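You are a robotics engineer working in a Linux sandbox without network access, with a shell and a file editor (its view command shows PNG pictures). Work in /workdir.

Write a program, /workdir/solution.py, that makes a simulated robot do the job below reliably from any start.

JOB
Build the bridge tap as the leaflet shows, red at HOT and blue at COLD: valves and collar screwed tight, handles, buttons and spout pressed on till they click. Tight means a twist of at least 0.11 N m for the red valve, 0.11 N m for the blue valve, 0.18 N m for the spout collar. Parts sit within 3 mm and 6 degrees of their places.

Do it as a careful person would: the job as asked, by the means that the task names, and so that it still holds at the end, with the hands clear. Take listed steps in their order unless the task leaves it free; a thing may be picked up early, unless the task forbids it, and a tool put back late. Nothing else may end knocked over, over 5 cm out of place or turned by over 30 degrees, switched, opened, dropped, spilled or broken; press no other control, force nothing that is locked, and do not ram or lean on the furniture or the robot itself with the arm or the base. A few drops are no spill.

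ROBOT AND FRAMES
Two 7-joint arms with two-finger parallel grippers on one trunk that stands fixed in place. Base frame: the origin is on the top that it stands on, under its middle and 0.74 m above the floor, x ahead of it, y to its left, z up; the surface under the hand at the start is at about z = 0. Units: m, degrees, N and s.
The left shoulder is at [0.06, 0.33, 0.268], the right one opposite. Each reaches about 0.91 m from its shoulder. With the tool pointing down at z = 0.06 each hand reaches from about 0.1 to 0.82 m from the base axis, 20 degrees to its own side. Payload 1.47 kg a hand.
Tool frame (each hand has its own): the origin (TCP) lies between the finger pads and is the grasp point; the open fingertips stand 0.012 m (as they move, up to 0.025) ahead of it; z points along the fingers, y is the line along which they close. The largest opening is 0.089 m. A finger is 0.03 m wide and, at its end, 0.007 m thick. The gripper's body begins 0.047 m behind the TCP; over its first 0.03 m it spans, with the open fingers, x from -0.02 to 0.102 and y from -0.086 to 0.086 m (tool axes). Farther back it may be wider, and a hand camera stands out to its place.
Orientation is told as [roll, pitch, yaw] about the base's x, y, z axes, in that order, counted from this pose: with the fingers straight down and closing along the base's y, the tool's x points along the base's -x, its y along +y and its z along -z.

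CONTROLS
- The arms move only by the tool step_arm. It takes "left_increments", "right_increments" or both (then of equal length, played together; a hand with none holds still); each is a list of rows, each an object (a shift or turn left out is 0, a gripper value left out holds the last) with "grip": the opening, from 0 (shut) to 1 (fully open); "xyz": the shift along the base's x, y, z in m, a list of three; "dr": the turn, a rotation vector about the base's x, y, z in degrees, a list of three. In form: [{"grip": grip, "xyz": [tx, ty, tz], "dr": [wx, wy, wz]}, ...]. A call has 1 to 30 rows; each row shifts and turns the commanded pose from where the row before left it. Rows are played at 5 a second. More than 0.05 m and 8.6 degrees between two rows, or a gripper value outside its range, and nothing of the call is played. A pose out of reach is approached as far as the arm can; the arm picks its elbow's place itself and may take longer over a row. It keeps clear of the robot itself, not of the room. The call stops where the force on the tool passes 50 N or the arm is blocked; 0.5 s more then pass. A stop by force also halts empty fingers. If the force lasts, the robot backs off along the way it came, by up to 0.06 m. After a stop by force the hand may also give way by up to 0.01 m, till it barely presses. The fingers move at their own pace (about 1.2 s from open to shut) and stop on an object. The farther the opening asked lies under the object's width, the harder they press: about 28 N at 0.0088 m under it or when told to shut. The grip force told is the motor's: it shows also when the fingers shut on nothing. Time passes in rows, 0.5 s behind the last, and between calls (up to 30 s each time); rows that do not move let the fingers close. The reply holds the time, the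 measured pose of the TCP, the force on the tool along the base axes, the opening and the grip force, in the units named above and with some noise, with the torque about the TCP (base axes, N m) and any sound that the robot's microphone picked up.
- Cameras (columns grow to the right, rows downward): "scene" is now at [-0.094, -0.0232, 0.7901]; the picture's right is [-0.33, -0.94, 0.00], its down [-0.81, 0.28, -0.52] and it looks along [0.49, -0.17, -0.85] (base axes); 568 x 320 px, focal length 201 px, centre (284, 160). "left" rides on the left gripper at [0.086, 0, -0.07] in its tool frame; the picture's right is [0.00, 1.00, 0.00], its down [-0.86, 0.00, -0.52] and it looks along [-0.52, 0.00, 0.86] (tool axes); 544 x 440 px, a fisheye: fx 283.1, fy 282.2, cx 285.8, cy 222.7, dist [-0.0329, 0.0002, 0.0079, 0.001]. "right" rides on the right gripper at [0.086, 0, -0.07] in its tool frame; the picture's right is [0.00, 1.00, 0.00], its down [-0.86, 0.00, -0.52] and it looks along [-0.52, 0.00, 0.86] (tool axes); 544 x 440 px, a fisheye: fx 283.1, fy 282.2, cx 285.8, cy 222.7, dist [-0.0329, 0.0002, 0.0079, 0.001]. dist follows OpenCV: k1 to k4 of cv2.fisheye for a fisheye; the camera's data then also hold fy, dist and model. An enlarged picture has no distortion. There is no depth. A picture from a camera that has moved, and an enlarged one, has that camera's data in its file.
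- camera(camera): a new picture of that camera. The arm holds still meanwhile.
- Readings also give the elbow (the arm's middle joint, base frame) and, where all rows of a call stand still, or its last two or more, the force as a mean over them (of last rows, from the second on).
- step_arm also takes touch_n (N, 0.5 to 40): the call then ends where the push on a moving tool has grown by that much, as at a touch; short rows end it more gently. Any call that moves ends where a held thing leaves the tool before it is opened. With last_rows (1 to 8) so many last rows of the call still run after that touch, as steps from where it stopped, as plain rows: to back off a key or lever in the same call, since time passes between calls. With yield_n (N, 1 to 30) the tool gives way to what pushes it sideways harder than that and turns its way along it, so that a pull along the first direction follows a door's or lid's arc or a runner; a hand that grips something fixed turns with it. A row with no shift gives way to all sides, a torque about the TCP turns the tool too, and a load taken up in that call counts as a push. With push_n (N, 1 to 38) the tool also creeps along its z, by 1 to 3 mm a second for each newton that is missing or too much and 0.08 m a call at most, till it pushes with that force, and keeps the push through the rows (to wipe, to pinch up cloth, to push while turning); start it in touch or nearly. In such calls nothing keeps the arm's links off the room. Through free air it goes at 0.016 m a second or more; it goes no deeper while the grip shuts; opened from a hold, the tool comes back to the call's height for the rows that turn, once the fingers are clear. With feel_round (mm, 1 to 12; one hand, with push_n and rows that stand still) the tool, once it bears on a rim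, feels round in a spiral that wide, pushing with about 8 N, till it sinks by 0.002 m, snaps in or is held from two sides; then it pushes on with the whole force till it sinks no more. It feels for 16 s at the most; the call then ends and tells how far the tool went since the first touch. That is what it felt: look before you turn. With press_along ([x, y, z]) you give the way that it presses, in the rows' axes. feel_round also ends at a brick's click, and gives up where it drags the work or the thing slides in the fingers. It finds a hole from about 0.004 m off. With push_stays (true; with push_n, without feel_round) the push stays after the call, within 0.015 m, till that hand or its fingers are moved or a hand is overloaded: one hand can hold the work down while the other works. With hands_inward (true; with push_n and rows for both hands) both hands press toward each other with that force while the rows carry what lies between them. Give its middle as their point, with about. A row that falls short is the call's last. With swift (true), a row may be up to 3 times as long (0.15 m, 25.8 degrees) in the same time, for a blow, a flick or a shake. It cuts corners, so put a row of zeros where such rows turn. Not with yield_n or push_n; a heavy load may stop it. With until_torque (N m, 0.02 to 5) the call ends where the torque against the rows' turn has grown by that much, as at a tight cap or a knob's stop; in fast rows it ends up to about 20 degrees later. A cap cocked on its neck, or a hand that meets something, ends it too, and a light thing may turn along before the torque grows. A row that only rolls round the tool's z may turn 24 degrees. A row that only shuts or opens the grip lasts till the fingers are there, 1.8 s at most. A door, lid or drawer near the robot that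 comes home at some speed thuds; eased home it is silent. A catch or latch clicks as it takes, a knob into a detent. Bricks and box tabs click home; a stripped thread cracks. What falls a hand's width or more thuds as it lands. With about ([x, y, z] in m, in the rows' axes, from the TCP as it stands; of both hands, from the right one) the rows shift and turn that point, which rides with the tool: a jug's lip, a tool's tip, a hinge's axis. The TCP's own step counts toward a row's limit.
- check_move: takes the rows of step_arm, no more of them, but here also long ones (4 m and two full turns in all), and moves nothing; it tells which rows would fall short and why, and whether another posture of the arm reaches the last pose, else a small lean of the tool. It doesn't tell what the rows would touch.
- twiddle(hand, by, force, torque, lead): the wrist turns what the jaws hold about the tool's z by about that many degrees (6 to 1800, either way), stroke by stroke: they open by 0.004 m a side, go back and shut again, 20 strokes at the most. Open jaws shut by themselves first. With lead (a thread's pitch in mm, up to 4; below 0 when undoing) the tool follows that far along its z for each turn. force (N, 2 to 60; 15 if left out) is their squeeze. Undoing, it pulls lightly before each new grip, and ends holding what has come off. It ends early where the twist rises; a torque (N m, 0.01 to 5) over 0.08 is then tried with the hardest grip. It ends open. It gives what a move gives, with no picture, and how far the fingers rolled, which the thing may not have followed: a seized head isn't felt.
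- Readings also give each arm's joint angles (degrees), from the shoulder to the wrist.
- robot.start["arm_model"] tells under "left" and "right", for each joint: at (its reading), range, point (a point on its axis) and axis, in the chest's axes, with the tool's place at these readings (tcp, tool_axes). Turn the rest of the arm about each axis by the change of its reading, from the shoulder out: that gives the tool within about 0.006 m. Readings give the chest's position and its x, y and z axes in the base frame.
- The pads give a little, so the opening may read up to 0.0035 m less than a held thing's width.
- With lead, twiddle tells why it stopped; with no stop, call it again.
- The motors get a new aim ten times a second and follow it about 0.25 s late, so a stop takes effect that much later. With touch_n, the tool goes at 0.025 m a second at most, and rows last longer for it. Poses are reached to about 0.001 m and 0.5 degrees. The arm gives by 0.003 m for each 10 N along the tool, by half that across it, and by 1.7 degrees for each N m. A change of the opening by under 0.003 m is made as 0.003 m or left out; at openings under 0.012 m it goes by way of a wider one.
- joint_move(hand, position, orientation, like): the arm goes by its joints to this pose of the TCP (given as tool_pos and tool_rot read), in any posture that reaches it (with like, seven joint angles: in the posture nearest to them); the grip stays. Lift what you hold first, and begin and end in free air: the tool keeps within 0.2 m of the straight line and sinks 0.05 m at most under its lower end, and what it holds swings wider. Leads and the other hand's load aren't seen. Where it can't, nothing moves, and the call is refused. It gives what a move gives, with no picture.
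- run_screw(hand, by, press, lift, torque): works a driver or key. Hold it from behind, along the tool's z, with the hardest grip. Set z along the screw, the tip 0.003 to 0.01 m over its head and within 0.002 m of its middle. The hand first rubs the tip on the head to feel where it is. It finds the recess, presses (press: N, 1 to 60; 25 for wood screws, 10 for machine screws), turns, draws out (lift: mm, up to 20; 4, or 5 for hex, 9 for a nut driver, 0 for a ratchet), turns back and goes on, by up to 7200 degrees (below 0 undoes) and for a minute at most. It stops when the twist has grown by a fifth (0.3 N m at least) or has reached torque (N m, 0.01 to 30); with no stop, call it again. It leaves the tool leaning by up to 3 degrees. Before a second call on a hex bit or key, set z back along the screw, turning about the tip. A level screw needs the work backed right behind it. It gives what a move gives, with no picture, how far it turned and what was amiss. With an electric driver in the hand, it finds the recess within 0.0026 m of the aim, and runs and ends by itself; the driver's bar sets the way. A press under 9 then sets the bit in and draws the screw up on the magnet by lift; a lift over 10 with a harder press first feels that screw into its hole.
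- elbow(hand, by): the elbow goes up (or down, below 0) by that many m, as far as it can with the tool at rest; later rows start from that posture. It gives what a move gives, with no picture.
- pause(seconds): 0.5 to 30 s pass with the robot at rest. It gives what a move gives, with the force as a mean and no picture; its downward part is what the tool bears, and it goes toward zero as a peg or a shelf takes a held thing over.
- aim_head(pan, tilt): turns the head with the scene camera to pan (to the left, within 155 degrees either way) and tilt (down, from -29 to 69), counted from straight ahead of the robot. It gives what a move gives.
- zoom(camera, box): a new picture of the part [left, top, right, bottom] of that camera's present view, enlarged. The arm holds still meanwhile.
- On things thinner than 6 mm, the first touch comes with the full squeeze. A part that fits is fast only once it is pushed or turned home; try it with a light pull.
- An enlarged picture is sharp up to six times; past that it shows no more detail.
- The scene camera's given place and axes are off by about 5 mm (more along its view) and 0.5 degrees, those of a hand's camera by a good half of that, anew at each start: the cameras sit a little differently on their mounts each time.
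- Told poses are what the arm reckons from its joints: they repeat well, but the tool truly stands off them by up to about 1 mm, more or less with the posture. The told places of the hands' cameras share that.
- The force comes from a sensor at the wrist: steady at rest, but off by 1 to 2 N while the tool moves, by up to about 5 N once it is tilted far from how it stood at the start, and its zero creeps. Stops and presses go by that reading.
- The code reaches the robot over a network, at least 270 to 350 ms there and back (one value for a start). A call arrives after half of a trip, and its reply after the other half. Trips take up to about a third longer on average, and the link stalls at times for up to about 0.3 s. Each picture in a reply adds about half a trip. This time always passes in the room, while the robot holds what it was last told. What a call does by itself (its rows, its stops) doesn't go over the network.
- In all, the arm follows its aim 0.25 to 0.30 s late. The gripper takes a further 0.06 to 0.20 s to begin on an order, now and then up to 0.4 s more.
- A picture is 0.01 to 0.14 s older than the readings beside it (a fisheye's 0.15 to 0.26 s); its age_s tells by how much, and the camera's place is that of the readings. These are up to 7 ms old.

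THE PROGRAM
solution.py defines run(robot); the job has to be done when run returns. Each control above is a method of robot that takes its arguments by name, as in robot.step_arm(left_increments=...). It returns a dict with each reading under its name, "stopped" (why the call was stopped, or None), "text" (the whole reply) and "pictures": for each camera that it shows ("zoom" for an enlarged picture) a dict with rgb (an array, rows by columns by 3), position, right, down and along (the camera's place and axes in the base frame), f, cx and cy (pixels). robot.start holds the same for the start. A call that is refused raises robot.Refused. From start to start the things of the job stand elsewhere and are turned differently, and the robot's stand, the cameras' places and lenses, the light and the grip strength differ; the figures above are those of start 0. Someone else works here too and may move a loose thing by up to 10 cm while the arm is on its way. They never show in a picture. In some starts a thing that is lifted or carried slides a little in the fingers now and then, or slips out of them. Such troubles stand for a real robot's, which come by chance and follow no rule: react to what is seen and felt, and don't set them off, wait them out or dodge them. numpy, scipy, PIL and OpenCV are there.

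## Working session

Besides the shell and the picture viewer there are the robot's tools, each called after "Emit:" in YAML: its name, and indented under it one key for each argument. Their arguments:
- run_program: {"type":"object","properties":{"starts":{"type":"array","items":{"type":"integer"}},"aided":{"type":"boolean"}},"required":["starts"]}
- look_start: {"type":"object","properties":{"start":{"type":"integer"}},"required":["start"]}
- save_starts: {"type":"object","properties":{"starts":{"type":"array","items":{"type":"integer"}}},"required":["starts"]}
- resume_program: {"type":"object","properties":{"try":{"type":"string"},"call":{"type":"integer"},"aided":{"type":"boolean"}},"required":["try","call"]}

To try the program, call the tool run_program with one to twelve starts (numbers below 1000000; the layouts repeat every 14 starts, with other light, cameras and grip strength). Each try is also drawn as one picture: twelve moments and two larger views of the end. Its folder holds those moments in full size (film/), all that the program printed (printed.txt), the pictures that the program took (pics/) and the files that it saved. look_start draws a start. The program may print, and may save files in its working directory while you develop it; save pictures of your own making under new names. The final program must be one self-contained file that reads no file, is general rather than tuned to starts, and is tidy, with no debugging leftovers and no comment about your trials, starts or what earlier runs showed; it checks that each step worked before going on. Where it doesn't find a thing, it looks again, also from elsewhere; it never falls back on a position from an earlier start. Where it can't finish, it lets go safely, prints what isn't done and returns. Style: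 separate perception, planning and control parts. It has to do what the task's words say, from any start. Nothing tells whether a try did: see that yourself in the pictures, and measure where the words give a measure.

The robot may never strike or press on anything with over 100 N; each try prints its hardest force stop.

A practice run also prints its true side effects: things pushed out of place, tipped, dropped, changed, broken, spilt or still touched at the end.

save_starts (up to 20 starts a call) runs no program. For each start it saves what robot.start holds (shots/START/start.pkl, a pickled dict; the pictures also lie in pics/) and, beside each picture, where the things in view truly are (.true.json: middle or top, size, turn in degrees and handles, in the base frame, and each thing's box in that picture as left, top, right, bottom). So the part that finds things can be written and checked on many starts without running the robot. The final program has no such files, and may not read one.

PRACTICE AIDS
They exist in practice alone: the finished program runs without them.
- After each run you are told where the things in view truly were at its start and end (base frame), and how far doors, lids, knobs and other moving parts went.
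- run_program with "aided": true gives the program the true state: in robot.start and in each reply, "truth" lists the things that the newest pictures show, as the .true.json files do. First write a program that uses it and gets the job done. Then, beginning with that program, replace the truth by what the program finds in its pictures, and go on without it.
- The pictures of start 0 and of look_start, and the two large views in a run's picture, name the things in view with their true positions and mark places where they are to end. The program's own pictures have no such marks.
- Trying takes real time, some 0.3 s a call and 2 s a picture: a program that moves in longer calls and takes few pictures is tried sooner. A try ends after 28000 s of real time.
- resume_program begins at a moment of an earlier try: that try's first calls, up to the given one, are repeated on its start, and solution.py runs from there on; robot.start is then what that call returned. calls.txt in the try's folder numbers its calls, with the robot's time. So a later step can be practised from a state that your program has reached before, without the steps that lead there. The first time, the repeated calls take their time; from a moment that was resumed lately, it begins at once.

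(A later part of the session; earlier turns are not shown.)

View /workdir/m.png

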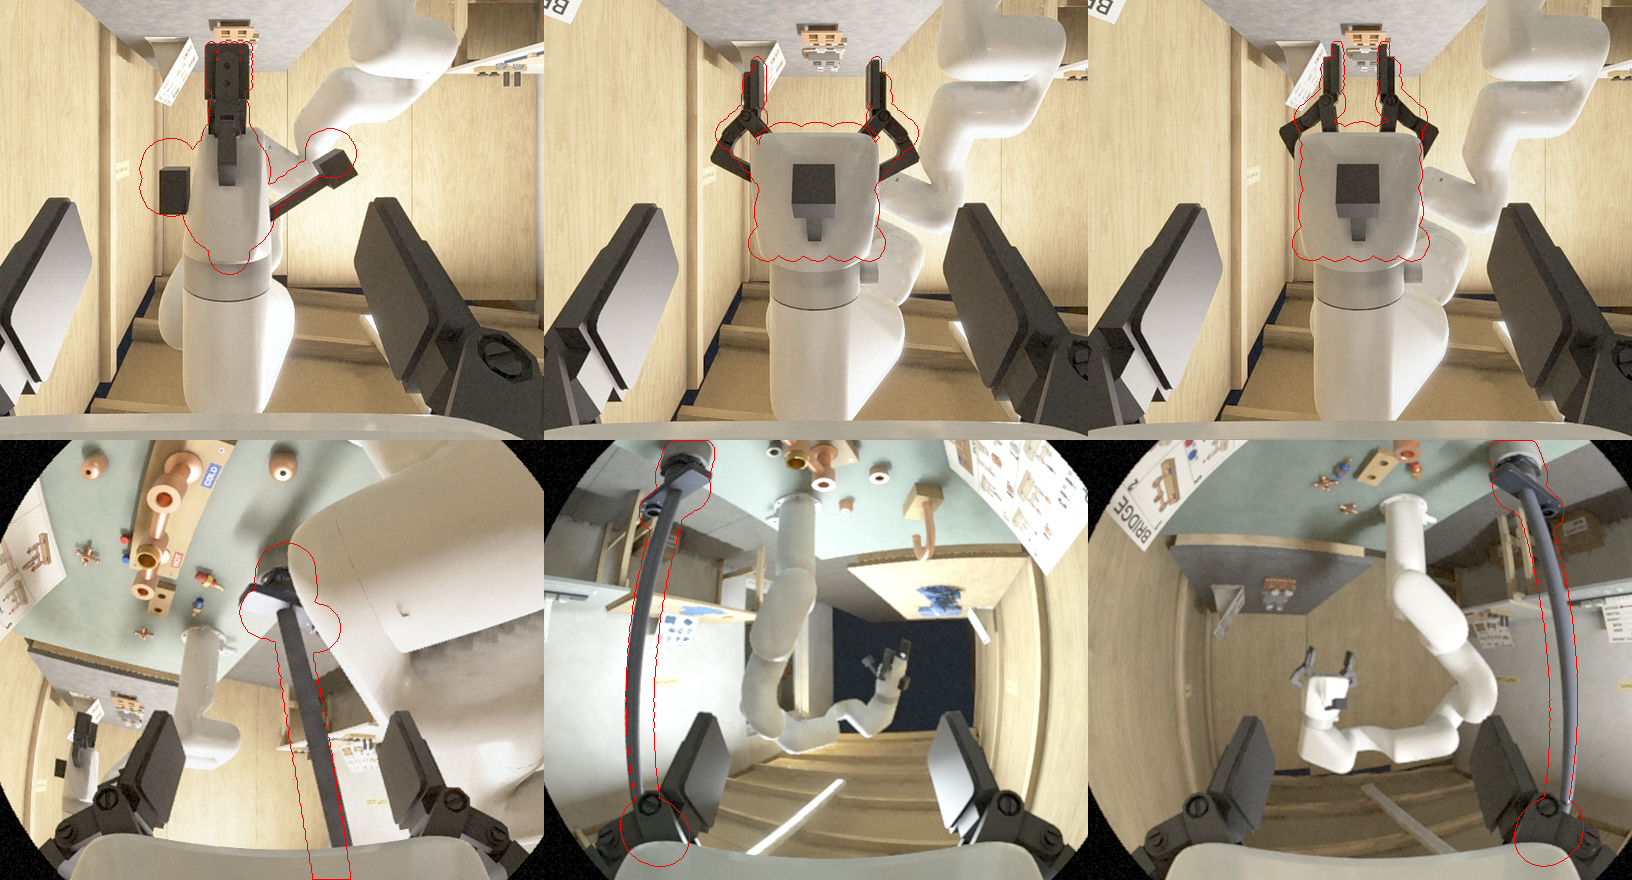

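```bash
cd /workdir && ls -la . src exp
```

```text
.:
total 4828
drwxr-xr-x  8 agent agent    4096 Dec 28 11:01 .
drwxr-xr-x 22 root  root     4096 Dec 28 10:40 ..
-rw-r--r--  1 agent agent     865 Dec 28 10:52 P_cam.pkl
-rw-r--r--  1 agent agent     865 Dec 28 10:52 P_tool.pkl
-rw-r--r--  1 agent agent    2284 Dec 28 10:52 c1.py
-rw-r--r--  1 agent agent    3624 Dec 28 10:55 c2.py
-rw-r--r--  1 agent agent    2064 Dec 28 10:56 c3.py
-rw-r--r--  1 agent agent    1730 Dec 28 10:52 calib.py
-rw-r--r--  1 agent agent    1652 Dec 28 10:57 carve.py
-rw-r--r--  1 agent agent    2068 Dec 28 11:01 carve2.py
-rw-r--r--  1 agent agent    1116 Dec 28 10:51 dev.py
drwxr-xr-x  2 agent agent    4096 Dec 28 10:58 exp
-rw-r--r--  1 agent agent     611 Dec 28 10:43 lay.py
-rw-r--r--  1 agent agent 2396279 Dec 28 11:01 m.png
-rw-r--r--  1 agent agent 2434398 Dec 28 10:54 m2.png
-rw-r--r--  1 agent agent     747 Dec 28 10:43 mont.py
-rw-r--r--  1 agent agent     950 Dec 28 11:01 ov.py
drwxr-xr-x  2 agent agent    4096 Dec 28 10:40 pics
drwxr-xr-x  8 agent agent    4096 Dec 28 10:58 runs
drwxr-xr-x 16 agent agent    4096 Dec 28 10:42 shots
-rw-r--r--  1 agent agent   18686 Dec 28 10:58 solution.py
drwxr-xr-x  2 agent agent    4096 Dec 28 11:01 src
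drwxr-xr-x  3 agent agent    4096 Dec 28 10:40 start0

exp:
total 28
drwxr-xr-x 2 agent agent 4096 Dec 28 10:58 .
drwxr-xr-x 8 agent agent 4096 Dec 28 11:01 ..
-rw-r--r-- 1 agent agent 3940 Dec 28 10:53 base.py
-rw-r--r-- 1 agent agent 1274 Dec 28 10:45 e1.py
-rw-r--r-- 1 agent agent 1669 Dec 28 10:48 e2.py
-rw-r--r-- 1 agent agent 2411 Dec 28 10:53 e3.py
-rw-r--r-- 1 agent agent 1433 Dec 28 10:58 e4.py

src:
total 40
drwxr-xr-x 2 agent agent 4096 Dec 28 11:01 .
drwxr-xr-x 8 agent agent 4096 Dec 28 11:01 ..
-rw-r--r-- 1 agent agent 8888 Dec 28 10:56 a_head.py
-rw-r--r-- 1 agent agent  165 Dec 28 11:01 b_parts.py
-rw-r--r-- 1 agent agent 5554 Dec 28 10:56 c_vision.py
-rw-r--r-- 1 agent agent 6866 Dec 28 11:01 e_arm.py
```

```bash
cd /workdir && cat src/a_head.py src/b_parts.py src/c_vision.py
```

```text
"""Builds the bridge tap: valves, shrouds, handles, buttons, bush, collar, spout.

The file has five parts: geometry, perception, planning, control and the job.
Lengths are in metres unless a name says otherwise; poses are 4 x 4 matrices.
"""
import itertools
from dataclasses import dataclass

import cv2
import numpy as np
from scipy import ndimage
from scipy.spatial.transform import Rotation

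MM = 0.001
UP = np.array([0.0, 0.0, 1.0])
HANDS = ("left", "right")


class Trouble(Exception):
    """A step did not work; the text says why."""


# ======================================================================
# GEOMETRY
# ======================================================================

def unit(v):
    v = np.asarray(v, float)
    return v / np.maximum(np.linalg.norm(v, axis=-1, keepdims=True), 1e-12)


def pose(position=(0, 0, 0), axes=None):
    T = np.eye(4)
    T[:3, 3] = position
    if axes is not None:
        T[:3, :3] = axes
    return T


def spin(axis, degrees):
    """The rotation matrix of a turn about an axis."""
    return Rotation.from_rotvec(unit(axis) * np.radians(degrees)).as_matrix()


def turned(axis, degrees):
    return pose(axes=spin(axis, degrees))


def inverse(T):
    return pose(-T[:3, :3].T @ T[:3, 3], T[:3, :3].T)


def apply(T, points):
    return np.asarray(points, float) @ T[:3, :3].T + T[:3, 3]


def shifted(T, shift):
    return pose(T[:3, 3] + shift, T[:3, :3])


def raised(T, height):
    return shifted(T, UP * height)


def nudged(T, step):
    """T shifted by step[:3] and turned about its own origin by the rotation vector step[3:]."""
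    return pose(T[:3, 3] + step[:3], Rotation.from_rotvec(step[3:]).as_matrix() @ T[:3, :3])


def difference(goal, T):
    """The step with which nudged takes T to goal."""
    turn = Rotation.from_matrix(goal[:3, :3] @ T[:3, :3].T).as_rotvec()
    return np.r_[goal[:3, 3] - T[:3, 3], turn]


def axes_from(z, x):
    """Right-handed axes with this z and with x as near to the given one as can be."""
    z = unit(z)
    y = unit(np.cross(z, x))
    return np.column_stack([np.cross(y, z), y, z])


def level(degrees):
    """The level direction with this compass angle."""
    return np.array([np.cos(np.radians(degrees)), np.sin(np.radians(degrees)), 0.0])


def heading(v):
    return np.degrees(np.arctan2(v[1], v[0]))


def angle(a, b):
    return np.degrees(np.arccos(np.clip(unit(a) @ unit(b), -1, 1)))


def wrap(degrees, period=360.0):
    return (degrees + period / 2) % period - period / 2


def apart(a, b):
    """The level distance between two points."""
    return float(np.hypot(a[0] - b[0], a[1] - b[1]))


class Lathe:
    """A body turned about z. Profiles are (radius, height) pairs in mm, from the foot up."""

    def __init__(self, outer, bore=None, sides=48, place=None, colour="copper"):
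        self.outer = np.array(outer, float) * MM
        solid = [(0, outer[0][1]), (0, outer[-1][1])]
        self.bore = np.array(bore or solid, float) * MM
        self.sides, self.colour = sides, colour
        self.place = np.eye(4) if place is None else place

    def rings(self, profile):
        a = np.arange(self.sides) * 2 * np.pi / self.sides
        return np.array([np.c_[r * np.cos(a), r * np.sin(a), np.full(self.sides, z)] for r, z in profile])

    def edges(self):
        """Both ends of each edge and the normals of the two faces that meet there."""
        profile = np.vstack([self.outer, self.bore[::-1]])
        rings = self.rings(profile)
        above, beside = np.roll(rings, -1, 0), np.roll(rings, -1, 1)
        faces = unit(np.cross(np.roll(above, -1, 1) - rings, above - beside))
        round_ = profile[:, 0] > 0
        steep = (np.abs(np.roll(profile[:, 1], -1) - profile[:, 1]) > 1e-5) & round_
        hoops = [a[round_].reshape(-1, 3) for a in (rings, beside, faces, np.roll(faces, 1, 0))]
        seams = [a[steep].reshape(-1, 3) for a in (rings, above, faces, np.roll(faces, 1, 1))]
        return [np.vstack(pair) for pair in zip(hoops, seams)]

    def holds(self, p, skin):
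        r = np.hypot(p[..., 0], p[..., 1])
        z = p[..., 2]
        inner = np.interp(z, self.bore[:, 1], self.bore[:, 0])
        return ((z > self.outer[0, 1] + skin) & (z < self.outer[-1, 1] - skin)
                & (r < np.interp(z, self.outer[:, 1], self.outer[:, 0]) - skin)
                & ((r > inner + skin) | (inner == 0)))

    def lumps(self):
        """Point sets whose convex hulls make up the body."""
        rings = self.rings(self.outer)[:, ::max(1, self.sides // 24)]
        return [rings[i:i + 2].reshape(-1, 3) for i in range(len(rings) - 1)]


class Prism:
    """A convex outline (anticlockwise, mm) drawn out along z between two heights."""

    def __init__(self, outline, low, high, place=None, colour="wood"):
        self.outline = np.array(outline, float) * MM
        self.low, self.high = min(low, high) * MM, max(low, high) * MM
        side = unit(np.roll(self.outline, -1, 0) - self.outline)
        self.normals = np.c_[side[:, 1], -side[:, 0], np.zeros(len(side))]
        self.place = np.eye(4) if place is None else place
        self.colour = colour

    def ring(self, z):
        return np.c_[self.outline, np.full(len(self.outline), z)]

    def edges(self):
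        foot, top, up = self.ring(self.low), self.ring(self.high), np.tile(UP, (len(self.outline), 1))
        return [np.vstack(column) for column in zip(
            (foot, np.roll(foot, -1, 0), self.normals, -up), (top, np.roll(top, -1, 0), self.normals, up),
            (foot, top, self.normals, np.roll(self.normals, 1, 0)))]

    def holds(self, p, skin):
        sides = (self.outline * self.normals[:, :2]).sum(1)
        return (p[:, 2] > self.low + skin) & (p[:, 2] < self.high - skin) & (p @ self.normals.T < sides - skin).all(1)

    def lumps(self):
        return [np.vstack([self.ring(self.low), self.ring(self.high)])]


def rectangle(x0, x1, y0, y1, corner=0.0):
    """The outline of a rectangle, with rounded corners if a radius is given."""
    centres = ((x1 - corner, y1 - corner), (x0 + corner, y1 - corner),
               (x0 + corner, y0 + corner), (x1 - corner, y0 + corner))
    return [(x, y) + corner * level(90 * k + a)[:2]
            for k, (x, y) in enumerate(centres) for a in ((0, 30, 60, 90) if corner else (0,))]


class Shape:
    """A rigid thing made of pieces, with sample points along all of its edges."""

    def __init__(self, pieces, spacing=0.0015):
        self.pieces = pieces
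        rows = []
        for index, piece in enumerate(pieces):
            start, end, left, right = piece.edges()
            count = np.maximum(1, (np.linalg.norm(end - start, axis=1) / spacing + 0.13).astype(int))
            edge = np.repeat(np.arange(len(count)), count)
            along = np.concatenate([(np.arange(n) + 0.5) / n for n in count])[:, None]
            axes = piece.place[:3, :3].T
            rows.append((apply(piece.place, start[edge] * (1 - along) + end[edge] * along),
                         unit(end - start)[edge] @ axes, left[edge] @ axes, right[edge] @ axes,
                         np.full(len(edge), index)))
        self.points, self.tangents, self.left, self.right, self.owner = (
            np.concatenate(column) for column in zip(*rows))
        self.sharp = (self.left * self.right).sum(1) < np.cos(np.radians(38))
        self.lumps = [(apply(p.place, lump), p.colour) for p in pieces for lump in p.lumps()]
        self.cloud = np.vstack([lump for lump, _ in self.lumps])
        self.middle = (self.cloud.min(0) + self.cloud.max(0)) / 2
        self.radius = np.linalg.norm(self.cloud - self.middle, axis=1).max()

    def holds(self, points, skin=0.0003):
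        flat = points.reshape(-1, 3)
        near = np.flatnonzero(((flat > self.cloud.min(0) + min(skin, 0))
                               & (flat < self.cloud.max(0) - min(skin, 0))).all(1))
        inside = np.zeros(len(flat), bool)
        for piece in self.pieces:
            inside[near] |= piece.holds(apply(inverse(piece.place), flat[near]), skin)
        return inside.reshape(points.shape[:-1])

    def hides(self, points, eye):
        """Which points this shape hides from an eye; all in the shape's own frame."""
        rays = unit(eye - points)
        middle = ((self.middle - points) * rays).sum(1)
        miss = np.linalg.norm(points + rays * middle[:, None] - self.middle, axis=1)
        half = np.sqrt(np.maximum(self.radius ** 2 - miss ** 2, 0))
        first = np.maximum(middle - half, 0.0005)
        last = np.minimum(middle + half, np.linalg.norm(eye - points, axis=1))
        hidden = np.zeros(len(points), bool)
        met = np.flatnonzero(last > first)
        depth = first[met, None] + (last - first)[met, None] * np.linspace(0, 1, 50) ** 1.6
        hidden[met] = self.holds(points[met, None] + rays[met, None] * depth[..., None]).any(1)
        return hidden


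def fingertip(gap):
    """How far the fingertips stand ahead of the TCP at an opening."""
    return float(np.sqrt(0.055 ** 2 - (gap / 2 - 0.009) ** 2) - 0.0302)


# ======================================================================
# PERCEPTION
# ======================================================================

class View:
    """A picture without distortion, with its camera's pose (x right, y down, z along)."""

    def __init__(self, picture, camera):
        self.rgb, self.camera = picture["rgb"], camera
        self.f, self.centre = picture["f"], np.array([picture["cx"], picture["cy"]]) - 0.5
        self.size = np.array(self.rgb.shape[1::-1])
        self._tones = None

    @property
    def eye(self):
        return self.camera[:3, 3]

    @property
    def tones(self):
        """Brightness and two colour ratios, on a log scale so that shade matters little."""
        if self._tones is None:
            log = np.log(cv2.GaussianBlur(self.rgb.astype(np.float32), (0, 0), 0.8) + 24)
            r, g, b = np.moveaxis(log, 2, 0)
            self._tones = np.dstack([(r + g + b) / 3 * 0.6, (r - g) * 1.3, (g - b) * 0.7]).astype(np.float32)
        return self._tones

    def project(self, points):
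        p = (np.asarray(points) - self.eye) @ self.camera[:3, :3]
        return self.centre + self.f * p[..., :2] / np.maximum(p[..., 2:], 0.005)

    def rays(self, pixels):
        xy = (np.asarray(pixels, float) - self.centre) / self.f
        return unit(np.concatenate([xy, np.ones_like(xy[..., :1])], -1) @ self.camera[:3, :3].T)

    def on_level(self, pixels, z):
        """Where these pixels lie if they are at this height."""
        rays = self.rays(pixels)
        return self.eye + rays * (z - self.eye[2]) / np.minimum(rays[..., 2:], -1e-3)

    def shows(self, pixels, border=2):
        return ((pixels > border) & (pixels < self.size - 1 - border)).all(-1)

    def scale(self, point):
        """Pixels for each metre at this point."""
        return self.f / max((point - self.eye) @ self.camera[:3, 2], 0.02)

    def sample(self, image, pixels):
        pixels = pixels.astype(np.float32)
        return cv2.remap(image, pixels[..., 0], pixels[..., 1], cv2.INTER_LINEAR,
                         borderMode=cv2.BORDER_REPLICATE)


def contour(view, shape, T, screens=(), most=400):
    """The samples of a shape that make edges in a view, their pixels and their normals there."""
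    eye = apply(inverse(T), view.eye)
    sight = eye - shape.points
    left, right = (shape.left * sight).sum(1) > 0, (shape.right * sight).sum(1) > 0
    index = np.flatnonzero((left != right) | (shape.sharp & left))
    index = index[view.shows(view.project(apply(T, shape.points[index])), 4)]
    if len(index) > 2 * most:
        index = index[np.linspace(0, len(index) - 1, 2 * most).astype(int)]
    for screen, place in ((shape, T),) + tuple(screens):
        into = inverse(place)
        index = index[~screen.hides(apply(into @ T, shape.points[index]), apply(into, view.eye))]
    pixels = view.project(apply(T, shape.points[index]))
    along = unit(view.project(apply(T, shape.points[index] + shape.tangents[index] * 1e-4)) - pixels)
    return index, pixels, np.c_[-along[:, 1], along[:, 0]]


def edge_strength(view, pixels, normals, offsets):
    """How sharply the picture changes across each contour point, at offsets along its normal."""
    along = np.c_[normals[:, 1], -normals[:, 0]][:, None]
    line = pixels[:, None] + normals[:, None] * np.r_[offsets[0] - 1, offsets, offsets[-1] + 1][:, None]
    tones = sum(view.sample(view.tones, line + along * s) for s in (-1.2, 0, 1.2)) / 3
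    return np.linalg.norm(tones[:, 2:] - tones[:, :-2], axis=2)


def nearest_edges(view, pixels, normals, reach):
    """For each contour point the offset of the likeliest edge within reach (pixels), and its weight."""
    offsets = np.arange(-np.ceil(reach) - 1, np.ceil(reach) + 2)
    strength = edge_strength(view, pixels, normals, offsets)
    before, middle, after = strength[:, :-2], strength[:, 1:-1], strength[:, 2:]
    merit = np.where((middle >= before) & (middle > after), middle / (middle + 0.06), 0)
    best = (merit * np.exp(-0.7 * (offsets[1:-1] / reach) ** 2)).argmax(1)
    rows = np.arange(len(pixels))
    a, b, c = before[rows, best], middle[rows, best], after[rows, best]
    fraction = np.clip(0.5 * (a - c) / np.minimum(a - 2 * b + c, -1e-9), -0.5, 0.5)
    return offsets[1:-1][best] + fraction, np.where(b > 0.018, merit[rows, best], 0)


def silhouette(view, shape, T, canvas=None, value=None):
    """The pixels that a shape covers; with value, a function of the colour, each piece gets its own."""
    canvas = np.zeros(view.rgb.shape[:2], np.uint8) if canvas is None else canvas
    lumps = [(apply(T, lump), colour) for lump, colour in shape.lumps]
    for lump, colour in sorted(lumps, key=lambda item: -np.linalg.norm(item[0].mean(0) - view.eye)):
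        if ((lump - view.eye) @ view.camera[:3, 2]).max() > 0.005:
            hull = cv2.convexHull(np.clip(view.project(lump) * 8, -1e5, 1e5).astype(np.int32))
            cv2.fillConvexPoly(canvas, hull, 255 if value is None else value(colour), shift=3)
    return canvas


def outline(view, shape, T, screens=(), most=400):
    """The part of the contour that stands against the background, with outward normals."""
    index, pixels, normals = contour(view, shape, T, screens, 3 * most)
    if len(index) == 0:
        return index, pixels, normals
    covered = view.sample(silhouette(view, shape, T), pixels[:, None] + normals[:, None] * [[-2.5], [2.5]]) > 128
    rim = covered[:, 0] != covered[:, 1]
    return index[rim], pixels[rim], (normals * np.where(covered[:, :1], 1, -1))[rim]
```

```bash
cd /workdir && cat src/e_arm.py exp/base.py dev.py calib.py
```

```text
# ======================================================================
# PLANNING
# ======================================================================

def screws(points, axes, degrees):
    """The motions (n x 7 x 4 x 4) that turn by these angles about the joints' axes."""
    R = Rotation.from_rotvec((axes * np.radians(degrees)[..., None]).reshape(-1, 3)).as_matrix()
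    T = np.tile(np.eye(4), degrees.shape + (1, 1))
    T[..., :3, :3] = R.reshape(degrees.shape + (3, 3))
    T[..., :3, 3] = points - (T[..., :3, :3] @ points[..., None])[..., 0]
    return T


class Arm:
    """The kinematics of one arm. A posture is a row of seven joint angles in degrees."""

    def __init__(self, model, chest):
        self.points = apply(chest, model["point"])
        self.axes = unit(np.array(model["axis"]) @ chest[:3, :3].T)
        self.home = chest @ pose(model["tcp"], axes_from(model["tool_axes"][2], model["tool_axes"][0]))
        back = self.frames(-np.array([model["at"]]))[0]
        self.points = np.array([apply(T, p) for T, p in zip(back, self.points)])
        self.axes = np.array([T[:3, :3] @ a for T, a in zip(back, self.axes)])
        self.home = back[7] @ self.home
        self.low, self.high = np.array(model["range"]).T
        self.shoulder = self.points[0]
        self.sense = np.sign(self.axes[0, 2])

    def frames(self, Q):
        """For each posture, the motion of each link away from the all-zero posture."""
        steps = screws(self.points, self.axes, np.asarray(Q, float))
        F = [np.tile(np.eye(4), (len(Q), 1, 1))]
        for k in range(7):
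            F.append(F[-1] @ steps[:, k])
        return np.stack(F, 1)

    def tool(self, Q):
        return self.frames(Q)[:, 7] @ self.home

    def slack(self, Q):
        """How far the joint nearest to one of its limits is from it."""
        return np.minimum(Q - self.low, self.high - Q).min(-1)

    def jacobian(self, Q):
        F = self.frames(Q)
        T = F[:, 7] @ self.home
        axes = (F[:, :7, :3, :3] @ self.axes[..., None])[..., 0]
        points = (F[:, :7, :3, :3] @ self.points[..., None])[..., 0] + F[:, :7, :3, 3]
        return T, np.concatenate([np.cross(axes, T[:, None, :3, 3] - points), 0.3 * axes], 2).transpose(0, 2, 1)

    def solve(self, goals, Q, rounds=30, ease=0.0):
        """Postures near Q that put the tool at the goals, and which of them do.

        With ease, the spare freedom is used to draw the joints away from their limits.
        """
        Q = np.array(Q, float)
        goals = np.broadcast_to(goals, (len(Q), 4, 4))
        for step in range(rounds + 1):
            T, J = self.jacobian(Q)
            turn = Rotation.from_matrix(goals[:, :3, :3] @ T[:, :3, :3].transpose(0, 2, 1)).as_rotvec()
            error = np.c_[goals[:, :3, 3] - T[:, :3, 3], 0.3 * turn]
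            size = np.linalg.norm(error, axis=1)
            if step == rounds or (not ease and size.max() < 1e-4):
                return Q, size < 5e-4
            push = np.clip(self.low + 25 - Q, 0, 30) - np.clip(Q - self.high + 25, 0, 30)
            push = np.radians(push) * (ease if step < rounds - 6 else 0)
            damping = (1e-5 + 0.05 * size ** 2)[:, None, None] * np.eye(6)
            rest = error[..., None] - J @ push[..., None]
            Jt = J.transpose(0, 2, 1)
            move = np.degrees(push + (Jt @ np.linalg.solve(J @ Jt + damping, rest))[..., 0])
            Q += move / np.maximum(1, np.abs(move).max(1, keepdims=True) / 25)
            if ease:
                Q[:, ::2] = wrap(Q[:, ::2])
                Q[:, 1::2] = np.clip(Q[:, 1::2], self.low[1::2], self.high[1::2])

    def seeds(self, goal):
        """Elbow-up postures that face the goal, to start the search from."""
        towards = heading(goal[:3, 3] - 0.2 * goal[:3, 2] - self.shoulder)
        near = apart(goal[:3, 3], self.shoulder) < 0.42
        wrists = ((0, 60), (90, 60), (-90, 60), (170, -50), (-170, -50), (0, -30))
        Q = np.array([[self.sense * (towards + swing), -35 if near else 10, -self.sense * swing,
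                       150 if near else 110, roll, bend, 0]
                      for swing in (0, -50, 50) for roll, bend in wrists], float)
        T = self.tool(Q)
        twist = np.arctan2(T[:, :3, 1] @ goal[:3, 0], T[:, :3, 0] @ goal[:3, 0])
        Q[:, 6] = np.degrees(twist) * np.sign(self.axes[6] @ self.home[:3, 2])
        Q[:, ::2] = wrap(Q[:, ::2])
        return Q


# Capsules that cover the right arm in its all-zero posture: link, both ends and radius,
# in mm from the shoulder. The left arm is its mirror image.
LINK_COVER = (
    (0, (0, 0, -250), (0, 0, -110), 52),
    (1, (0, 0, -100), (0, 0, -20), 51), (1, (0, -14, 0), (0, 30, 0), 53),
    (2, (0, 72, -5), (0, 72, 110), 51), (2, (0, 60, 110), (0, 0, 110), 50), (2, (0, 0, 110), (0, 0, 180), 47),
    (3, (0, 0, 180), (10, 10, 245), 46), (3, (10, 10, 245), (52, 25, 293), 47), (3, (52, 25, 293), (52, -40, 293), 49),
    (4, (52, -66, 293), (-22, -66, 372), 49), (4, (-22, -60, 372), (-22, -5, 378), 47),
    (4, (-25, 0, 378), (-25, 0, 480), 42),
    (5, (-25, -3, 480), (-25, -52, 565), 39), (5, (-25, -52, 565), (-25, -54, 640), 39),
    (6, (-25, -15, 635), (-25, 15, 635), 42), (6, (-25, 0, 640), (-101, 0, 632), 43),
    (6, (-60, 0, 662), (-60, 0, 662), 43), (6, (-101, 0, 635), (-101, 0, 745), 41))

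# Capsules that cover the camera pole, in mm in the base frame.
POLE_COVER = (((0, 0, 15), (0, 0, 60), 55), ((-60, 0, 120), (35, 0, 120), 42), ((-10, 0, 150), (-110, 0, 720), 28),
              ((-110, 0, 780), (-110, 0, 780), 80))


def beads(start, end, radius, spacing=0.7):
    """Spheres (x, y, z, radius in m) along a capsule that is given in mm."""
    count = 1 + int(np.ceil(np.linalg.norm(np.subtract(end, start)) / (radius * spacing)))
    return np.c_[np.linspace(start, end, count), np.full(count, radius)] * MM


def hand_cover(gap):
    """Spheres that cover the gripper at an opening, in the tool frame."""
    half, tip = gap / 2 / MM, fingertip(gap) / MM
    bend = np.arcsin((half - 9) / 55)
    capsules = [((86, 0, -70), (86, 0, -70), 21), ((75, 0, -80), (40, 0, -105), 10),
                ((-50, 0, -82), (-50, 0, -98), 25), ((0, -14, -112), (0, 14, -112), 38),
                ((0, -42, -140), (0, 42, -140), 15), ((0, -18, -82), (0, 18, -82), 33),
                ((0, -26, -62), (0, 26, -62), 23)]
    for side in (-1, 1):
        knee = (0, side * (35 + 55 * np.sin(bend)), tip - 61)
        capsules += [((x, side * (half + 3.5), tip - 3.5), (x, side * (half + 3.5), tip - 30), 4.2)
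                     for x in (-12.5, -4, 4, 12.5)]
        capsules += [((0, side * (half + 8), tip - 20), (0, side * (half + 10), tip - 44), 10),
                     ((0, side * (half + 11), tip - 48), knee, 14), (knee, (0, side * 35, -91), 12)]
    return np.vstack([beads(*capsule, spacing=1.4) for capsule in capsules])


import numpy as np, cv2, time, pickle, json
from scipy.spatial.transform import Rotation as Rot
R0=np.diag([-1.,1,-1])
def rot_of(rpy): return Rot.from_euler('xyz',rpy,degrees=True).as_matrix()@R0
def rpy_of(R): return Rot.from_matrix(R@R0.T).as_euler('xyz',degrees=True)
def project(p,P):
    P=np.atleast_2d(P)-p['position']
    x,y,z=P@p['right'],P@p['down'],P@p['along']
    if p.get('model')=='fisheye':
        r=np.hypot(x,y)+1e-12; th=np.arctan2(r,z); k=p['dist']
        td=th*(1+k[0]*th**2+k[1]*th**4+k[2]*th**6+k[3]*th**8)
        return np.c_[p['cx']+p['f']*td*x/r,p['cy']+p['fy']*td*y/r]
    return np.c_[p['cx']+p['f']*x/z,p['cy']+p['f']*y/z]
class X:
    def __init__(s,robot):
        s.r=robot; s.st=dict(robot.start); s.n=0
        s.lens=dict(f=283.1,fy=282.2,cx=285.8,cy=222.7,dist=[-0.0329,0.0002,0.0079,0.001],model='fisheye')
    def call(s,name,**k):
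        t=time.time()
        try: r=getattr(s.r,name)(**k)
        except s.r.Refused as e:
            print('REFUSED',name,e); return None
        s.st.update({a:b for a,b in r.items()})
        s.dt=time.time()-t
        return r
    def pose(s,h): return np.array(s.st[h+'_tool_pos']),rot_of(s.st[h+'_tool_rot'])
    def rows(s,h,p,R,step=0.04,astep=8,grip=None):
        p0,Rc=s.pose(h); d=np.array(p)-p0; w=Rot.from_matrix(R@Rc.T).as_rotvec(degrees=True)
        n=max(1,int(np.ceil(max(np.linalg.norm(d)/step,np.linalg.norm(w)/astep))))
        row={'xyz':(d/n).tolist(),'dr':(w/n).tolist()}
        if grip is not None: row['grip']=grip
        return [row]*n
    def go(s,h,p,R=None,step=0.04,grip=None,astep=8,**k):
        if R is None: R=s.pose(h)[1]
        if np.shape(R)==(3,): R=rot_of(R)
        rows=s.rows(h,p,R,step,astep,grip)
        for i in range(0,len(rows),30):
            r=s.call('step_arm',**{h+'_increments':rows[i:i+30]},**k)
            if r is None or r['stopped']: break
        s.show(h); return r
    def show(s,h):
        st=s.st; print(h,'t',st['t'],st[h+'_tool_pos'],st[h+'_tool_rot'],'F',st[h+'_contact_force'],'M',st[h+'_moment'],'gap',st[h+'_finger_gap'],st[h+'_grasp_force'],st[h+'_joint angles'],'stopped',st['stopped'],'dt %.1f'%s.dt)
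    def cam(s,h):
        p,R=s.pose(h); a=np.array([-0.5177,0,0.8556]); 
        return dict(position=p+R@[0.086,0,-0.07],right=R@[0,1,0],along=R@a,down=R@np.cross(a,[0,1,0]),**s.lens)
    def zoom(s,h,P,rad):
        c=s.cam(h); u=project(c,P)[0]; w=283*rad/np.linalg.norm(np.array(P)-c['position'])
        box=[int(u[0]-w),int(u[1]-w),int(u[0]+w),int(u[1]+w)]
        box=[max(0,box[0]),max(0,box[1]),min(544,box[2]),min(440,box[3])]
        r=s.call('zoom',camera=h,box=box)
        if r: print('zoom',box,r['text'][:100],'dt %.1f'%s.dt)
        return r
    def viewpose(s,P,az,el,d):
        a=-np.array([np.cos(np.radians(az))*np.cos(np.radians(el)),np.sin(np.radians(az))*np.cos(np.radians(el)),np.sin(np.radians(el))])
        dn=np.array([0,0,1.])-a*a[2]; dn/=np.linalg.norm(dn); rt=np.cross(dn,a)
        at=np.array([-0.5172,0,0.8559]); M=np.column_stack([[0,1,0],np.cross(at,[0,1,0]),at])
        R=np.column_stack([rt,dn,a])@M.T
        return np.array(P)-a*d-R@[0.086,0,-0.07],R
    def jm(s,h,p,R,like=None):
        if np.shape(R)==(3,): R=rot_of(R)
        k={} if like is None else {'like':[float(v) for v in like]}
        r=s.call('joint_move',hand=h,position=[float(v) for v in p],orientation=rpy_of(R).tolist(),**k)
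        if r: s.show(h)
        return r
    log=[]
    def keep(s,h,tag,r):
        if r: s.log.append(dict(tag=tag,hand=h,pic=list(r['pictures'].values())[0],st={k:v for k,v in s.st.items() if k!='pictures'}))
    def shot(s,h,tag,box=None): s.keep(h,tag,s.call('zoom',camera=h,box=box) if box else s.call('camera',camera=h))
    def shotat(s,h,tag,P,rad): s.keep(h,tag,s.zoom(h,P,rad))
    def save(s): pickle.dump(s.log,open('log.pkl','wb'))
import builtins
_out=open('out.txt','w')
def print(*a): builtins.print(*a,file=_out,flush=True)
import glob,pickle,numpy as np,cv2,sys,os
def load(*names):
    g={'__name__':'sol'}; 
    import types; m=types.ModuleType('sol'); sys.modules['sol']=m
    for f in sorted(glob.glob('/workdir/src/*.py')):
        if not names or os.path.basename(f)[0] in names:
            exec(compile(open(f).read(),f,'exec'),m.__dict__)
    return m
def told(p):
    T=np.eye(4);R=np.column_stack([p['right'],p['down'],p['along']]);u,_,v=np.linalg.svd(R);T[:3,:3]=u@v;T[:3,3]=p['position'];return T
from scipy.spatial.transform import Rotation as Rot
def tool(st,h):
    T=np.eye(4);T[:3,:3]=Rot.from_euler('xyz',st[h+'_tool_rot'],degrees=True).as_matrix()@np.diag([-1.,1,-1]);T[:3,3]=st[h+'_tool_pos'];return T
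def draw(S,view,items,screens=(),gamma=1,scale=1):
    im=(255*(view.rgb[...,::-1]/255.)**gamma).astype(np.uint8).copy()
    if scale!=1: im=cv2.resize(im,None,fx=scale,fy=scale,interpolation=cv2.INTER_CUBIC)
    for shape,T in items:
        i,px,n=S.contour(view,shape,T,screens,most=1500)
        for u in px: cv2.circle(im,tuple((((u+0.5)*scale-0.5)*16).astype(int)),10,(0,255,0),-1,cv2.LINE_AA,4)
    return im
import numpy as np
def solve(S,build,P,free,reaches,prior=None,verbose=True,most=400):
    """build(P)->list of (view, camera, shape, T, screens); P dict of floats (mm/deg)."""
    P=dict(P); P0=dict(P)
    for reach in reaches:
        items=build(P); obs=[]
        for view,cam,shape,T,scr in items:
            view.camera=cam
            idx,px,n=S.contour(view,shape,T,scr,most=most)
            if len(idx)==0: obs.append(None); continue
            off,w=S.nearest_edges(view,px,n,max(reach,2))
            obs.append((idx,px+n*off[:,None],n,w))
        def res(items):
            out=[]
            for (view,cam,shape,T,scr),o in zip(items,obs):
                if o is None: continue
                view.camera=cam
                out.append(((view.project(S.apply(T,shape.points[o[0]]))-o[1])*o[2]).sum(1))
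            return np.concatenate(out)
        r=res(items); w0=np.concatenate([o[3] for o in obs if o is not None])
        J=[]
        for k in free:
            Q=dict(P);Q[k]+=1e-4;J.append((res(build(Q))-r)/1e-4)
        J=np.array(J).T; d=np.zeros(len(free))
        lam=np.array([(prior or {}).get(k,1e-2) for k in free]); cur=np.array([P[k]-P0[k] for k in free])
        for it in range(6):
            e=r+J@d; c=max(0.5,reach/3); w=w0/(1+(e/c)**2)**2
            H=(J*w[:,None]).T@J+np.diag(lam)
            d=-np.linalg.solve(H+1e-1*np.eye(len(free)),(J*w[:,None]).T@r+lam*cur)
        for k,v in zip(free,d): P[k]+=v
        e=r+J@d
        if verbose: print('reach',reach,'n',len(r),'median |e| %.3f'%np.median(abs(e[w0>0.3])),'inl %.2f'%np.mean((abs(e)<1)&(w0>0.2)))
    for view,cam,*_ in build(P): view.camera=cam
    return P
def fmt(P): return ' '.join(f'{k}={v:.2f}' for k,v in P.items())
```

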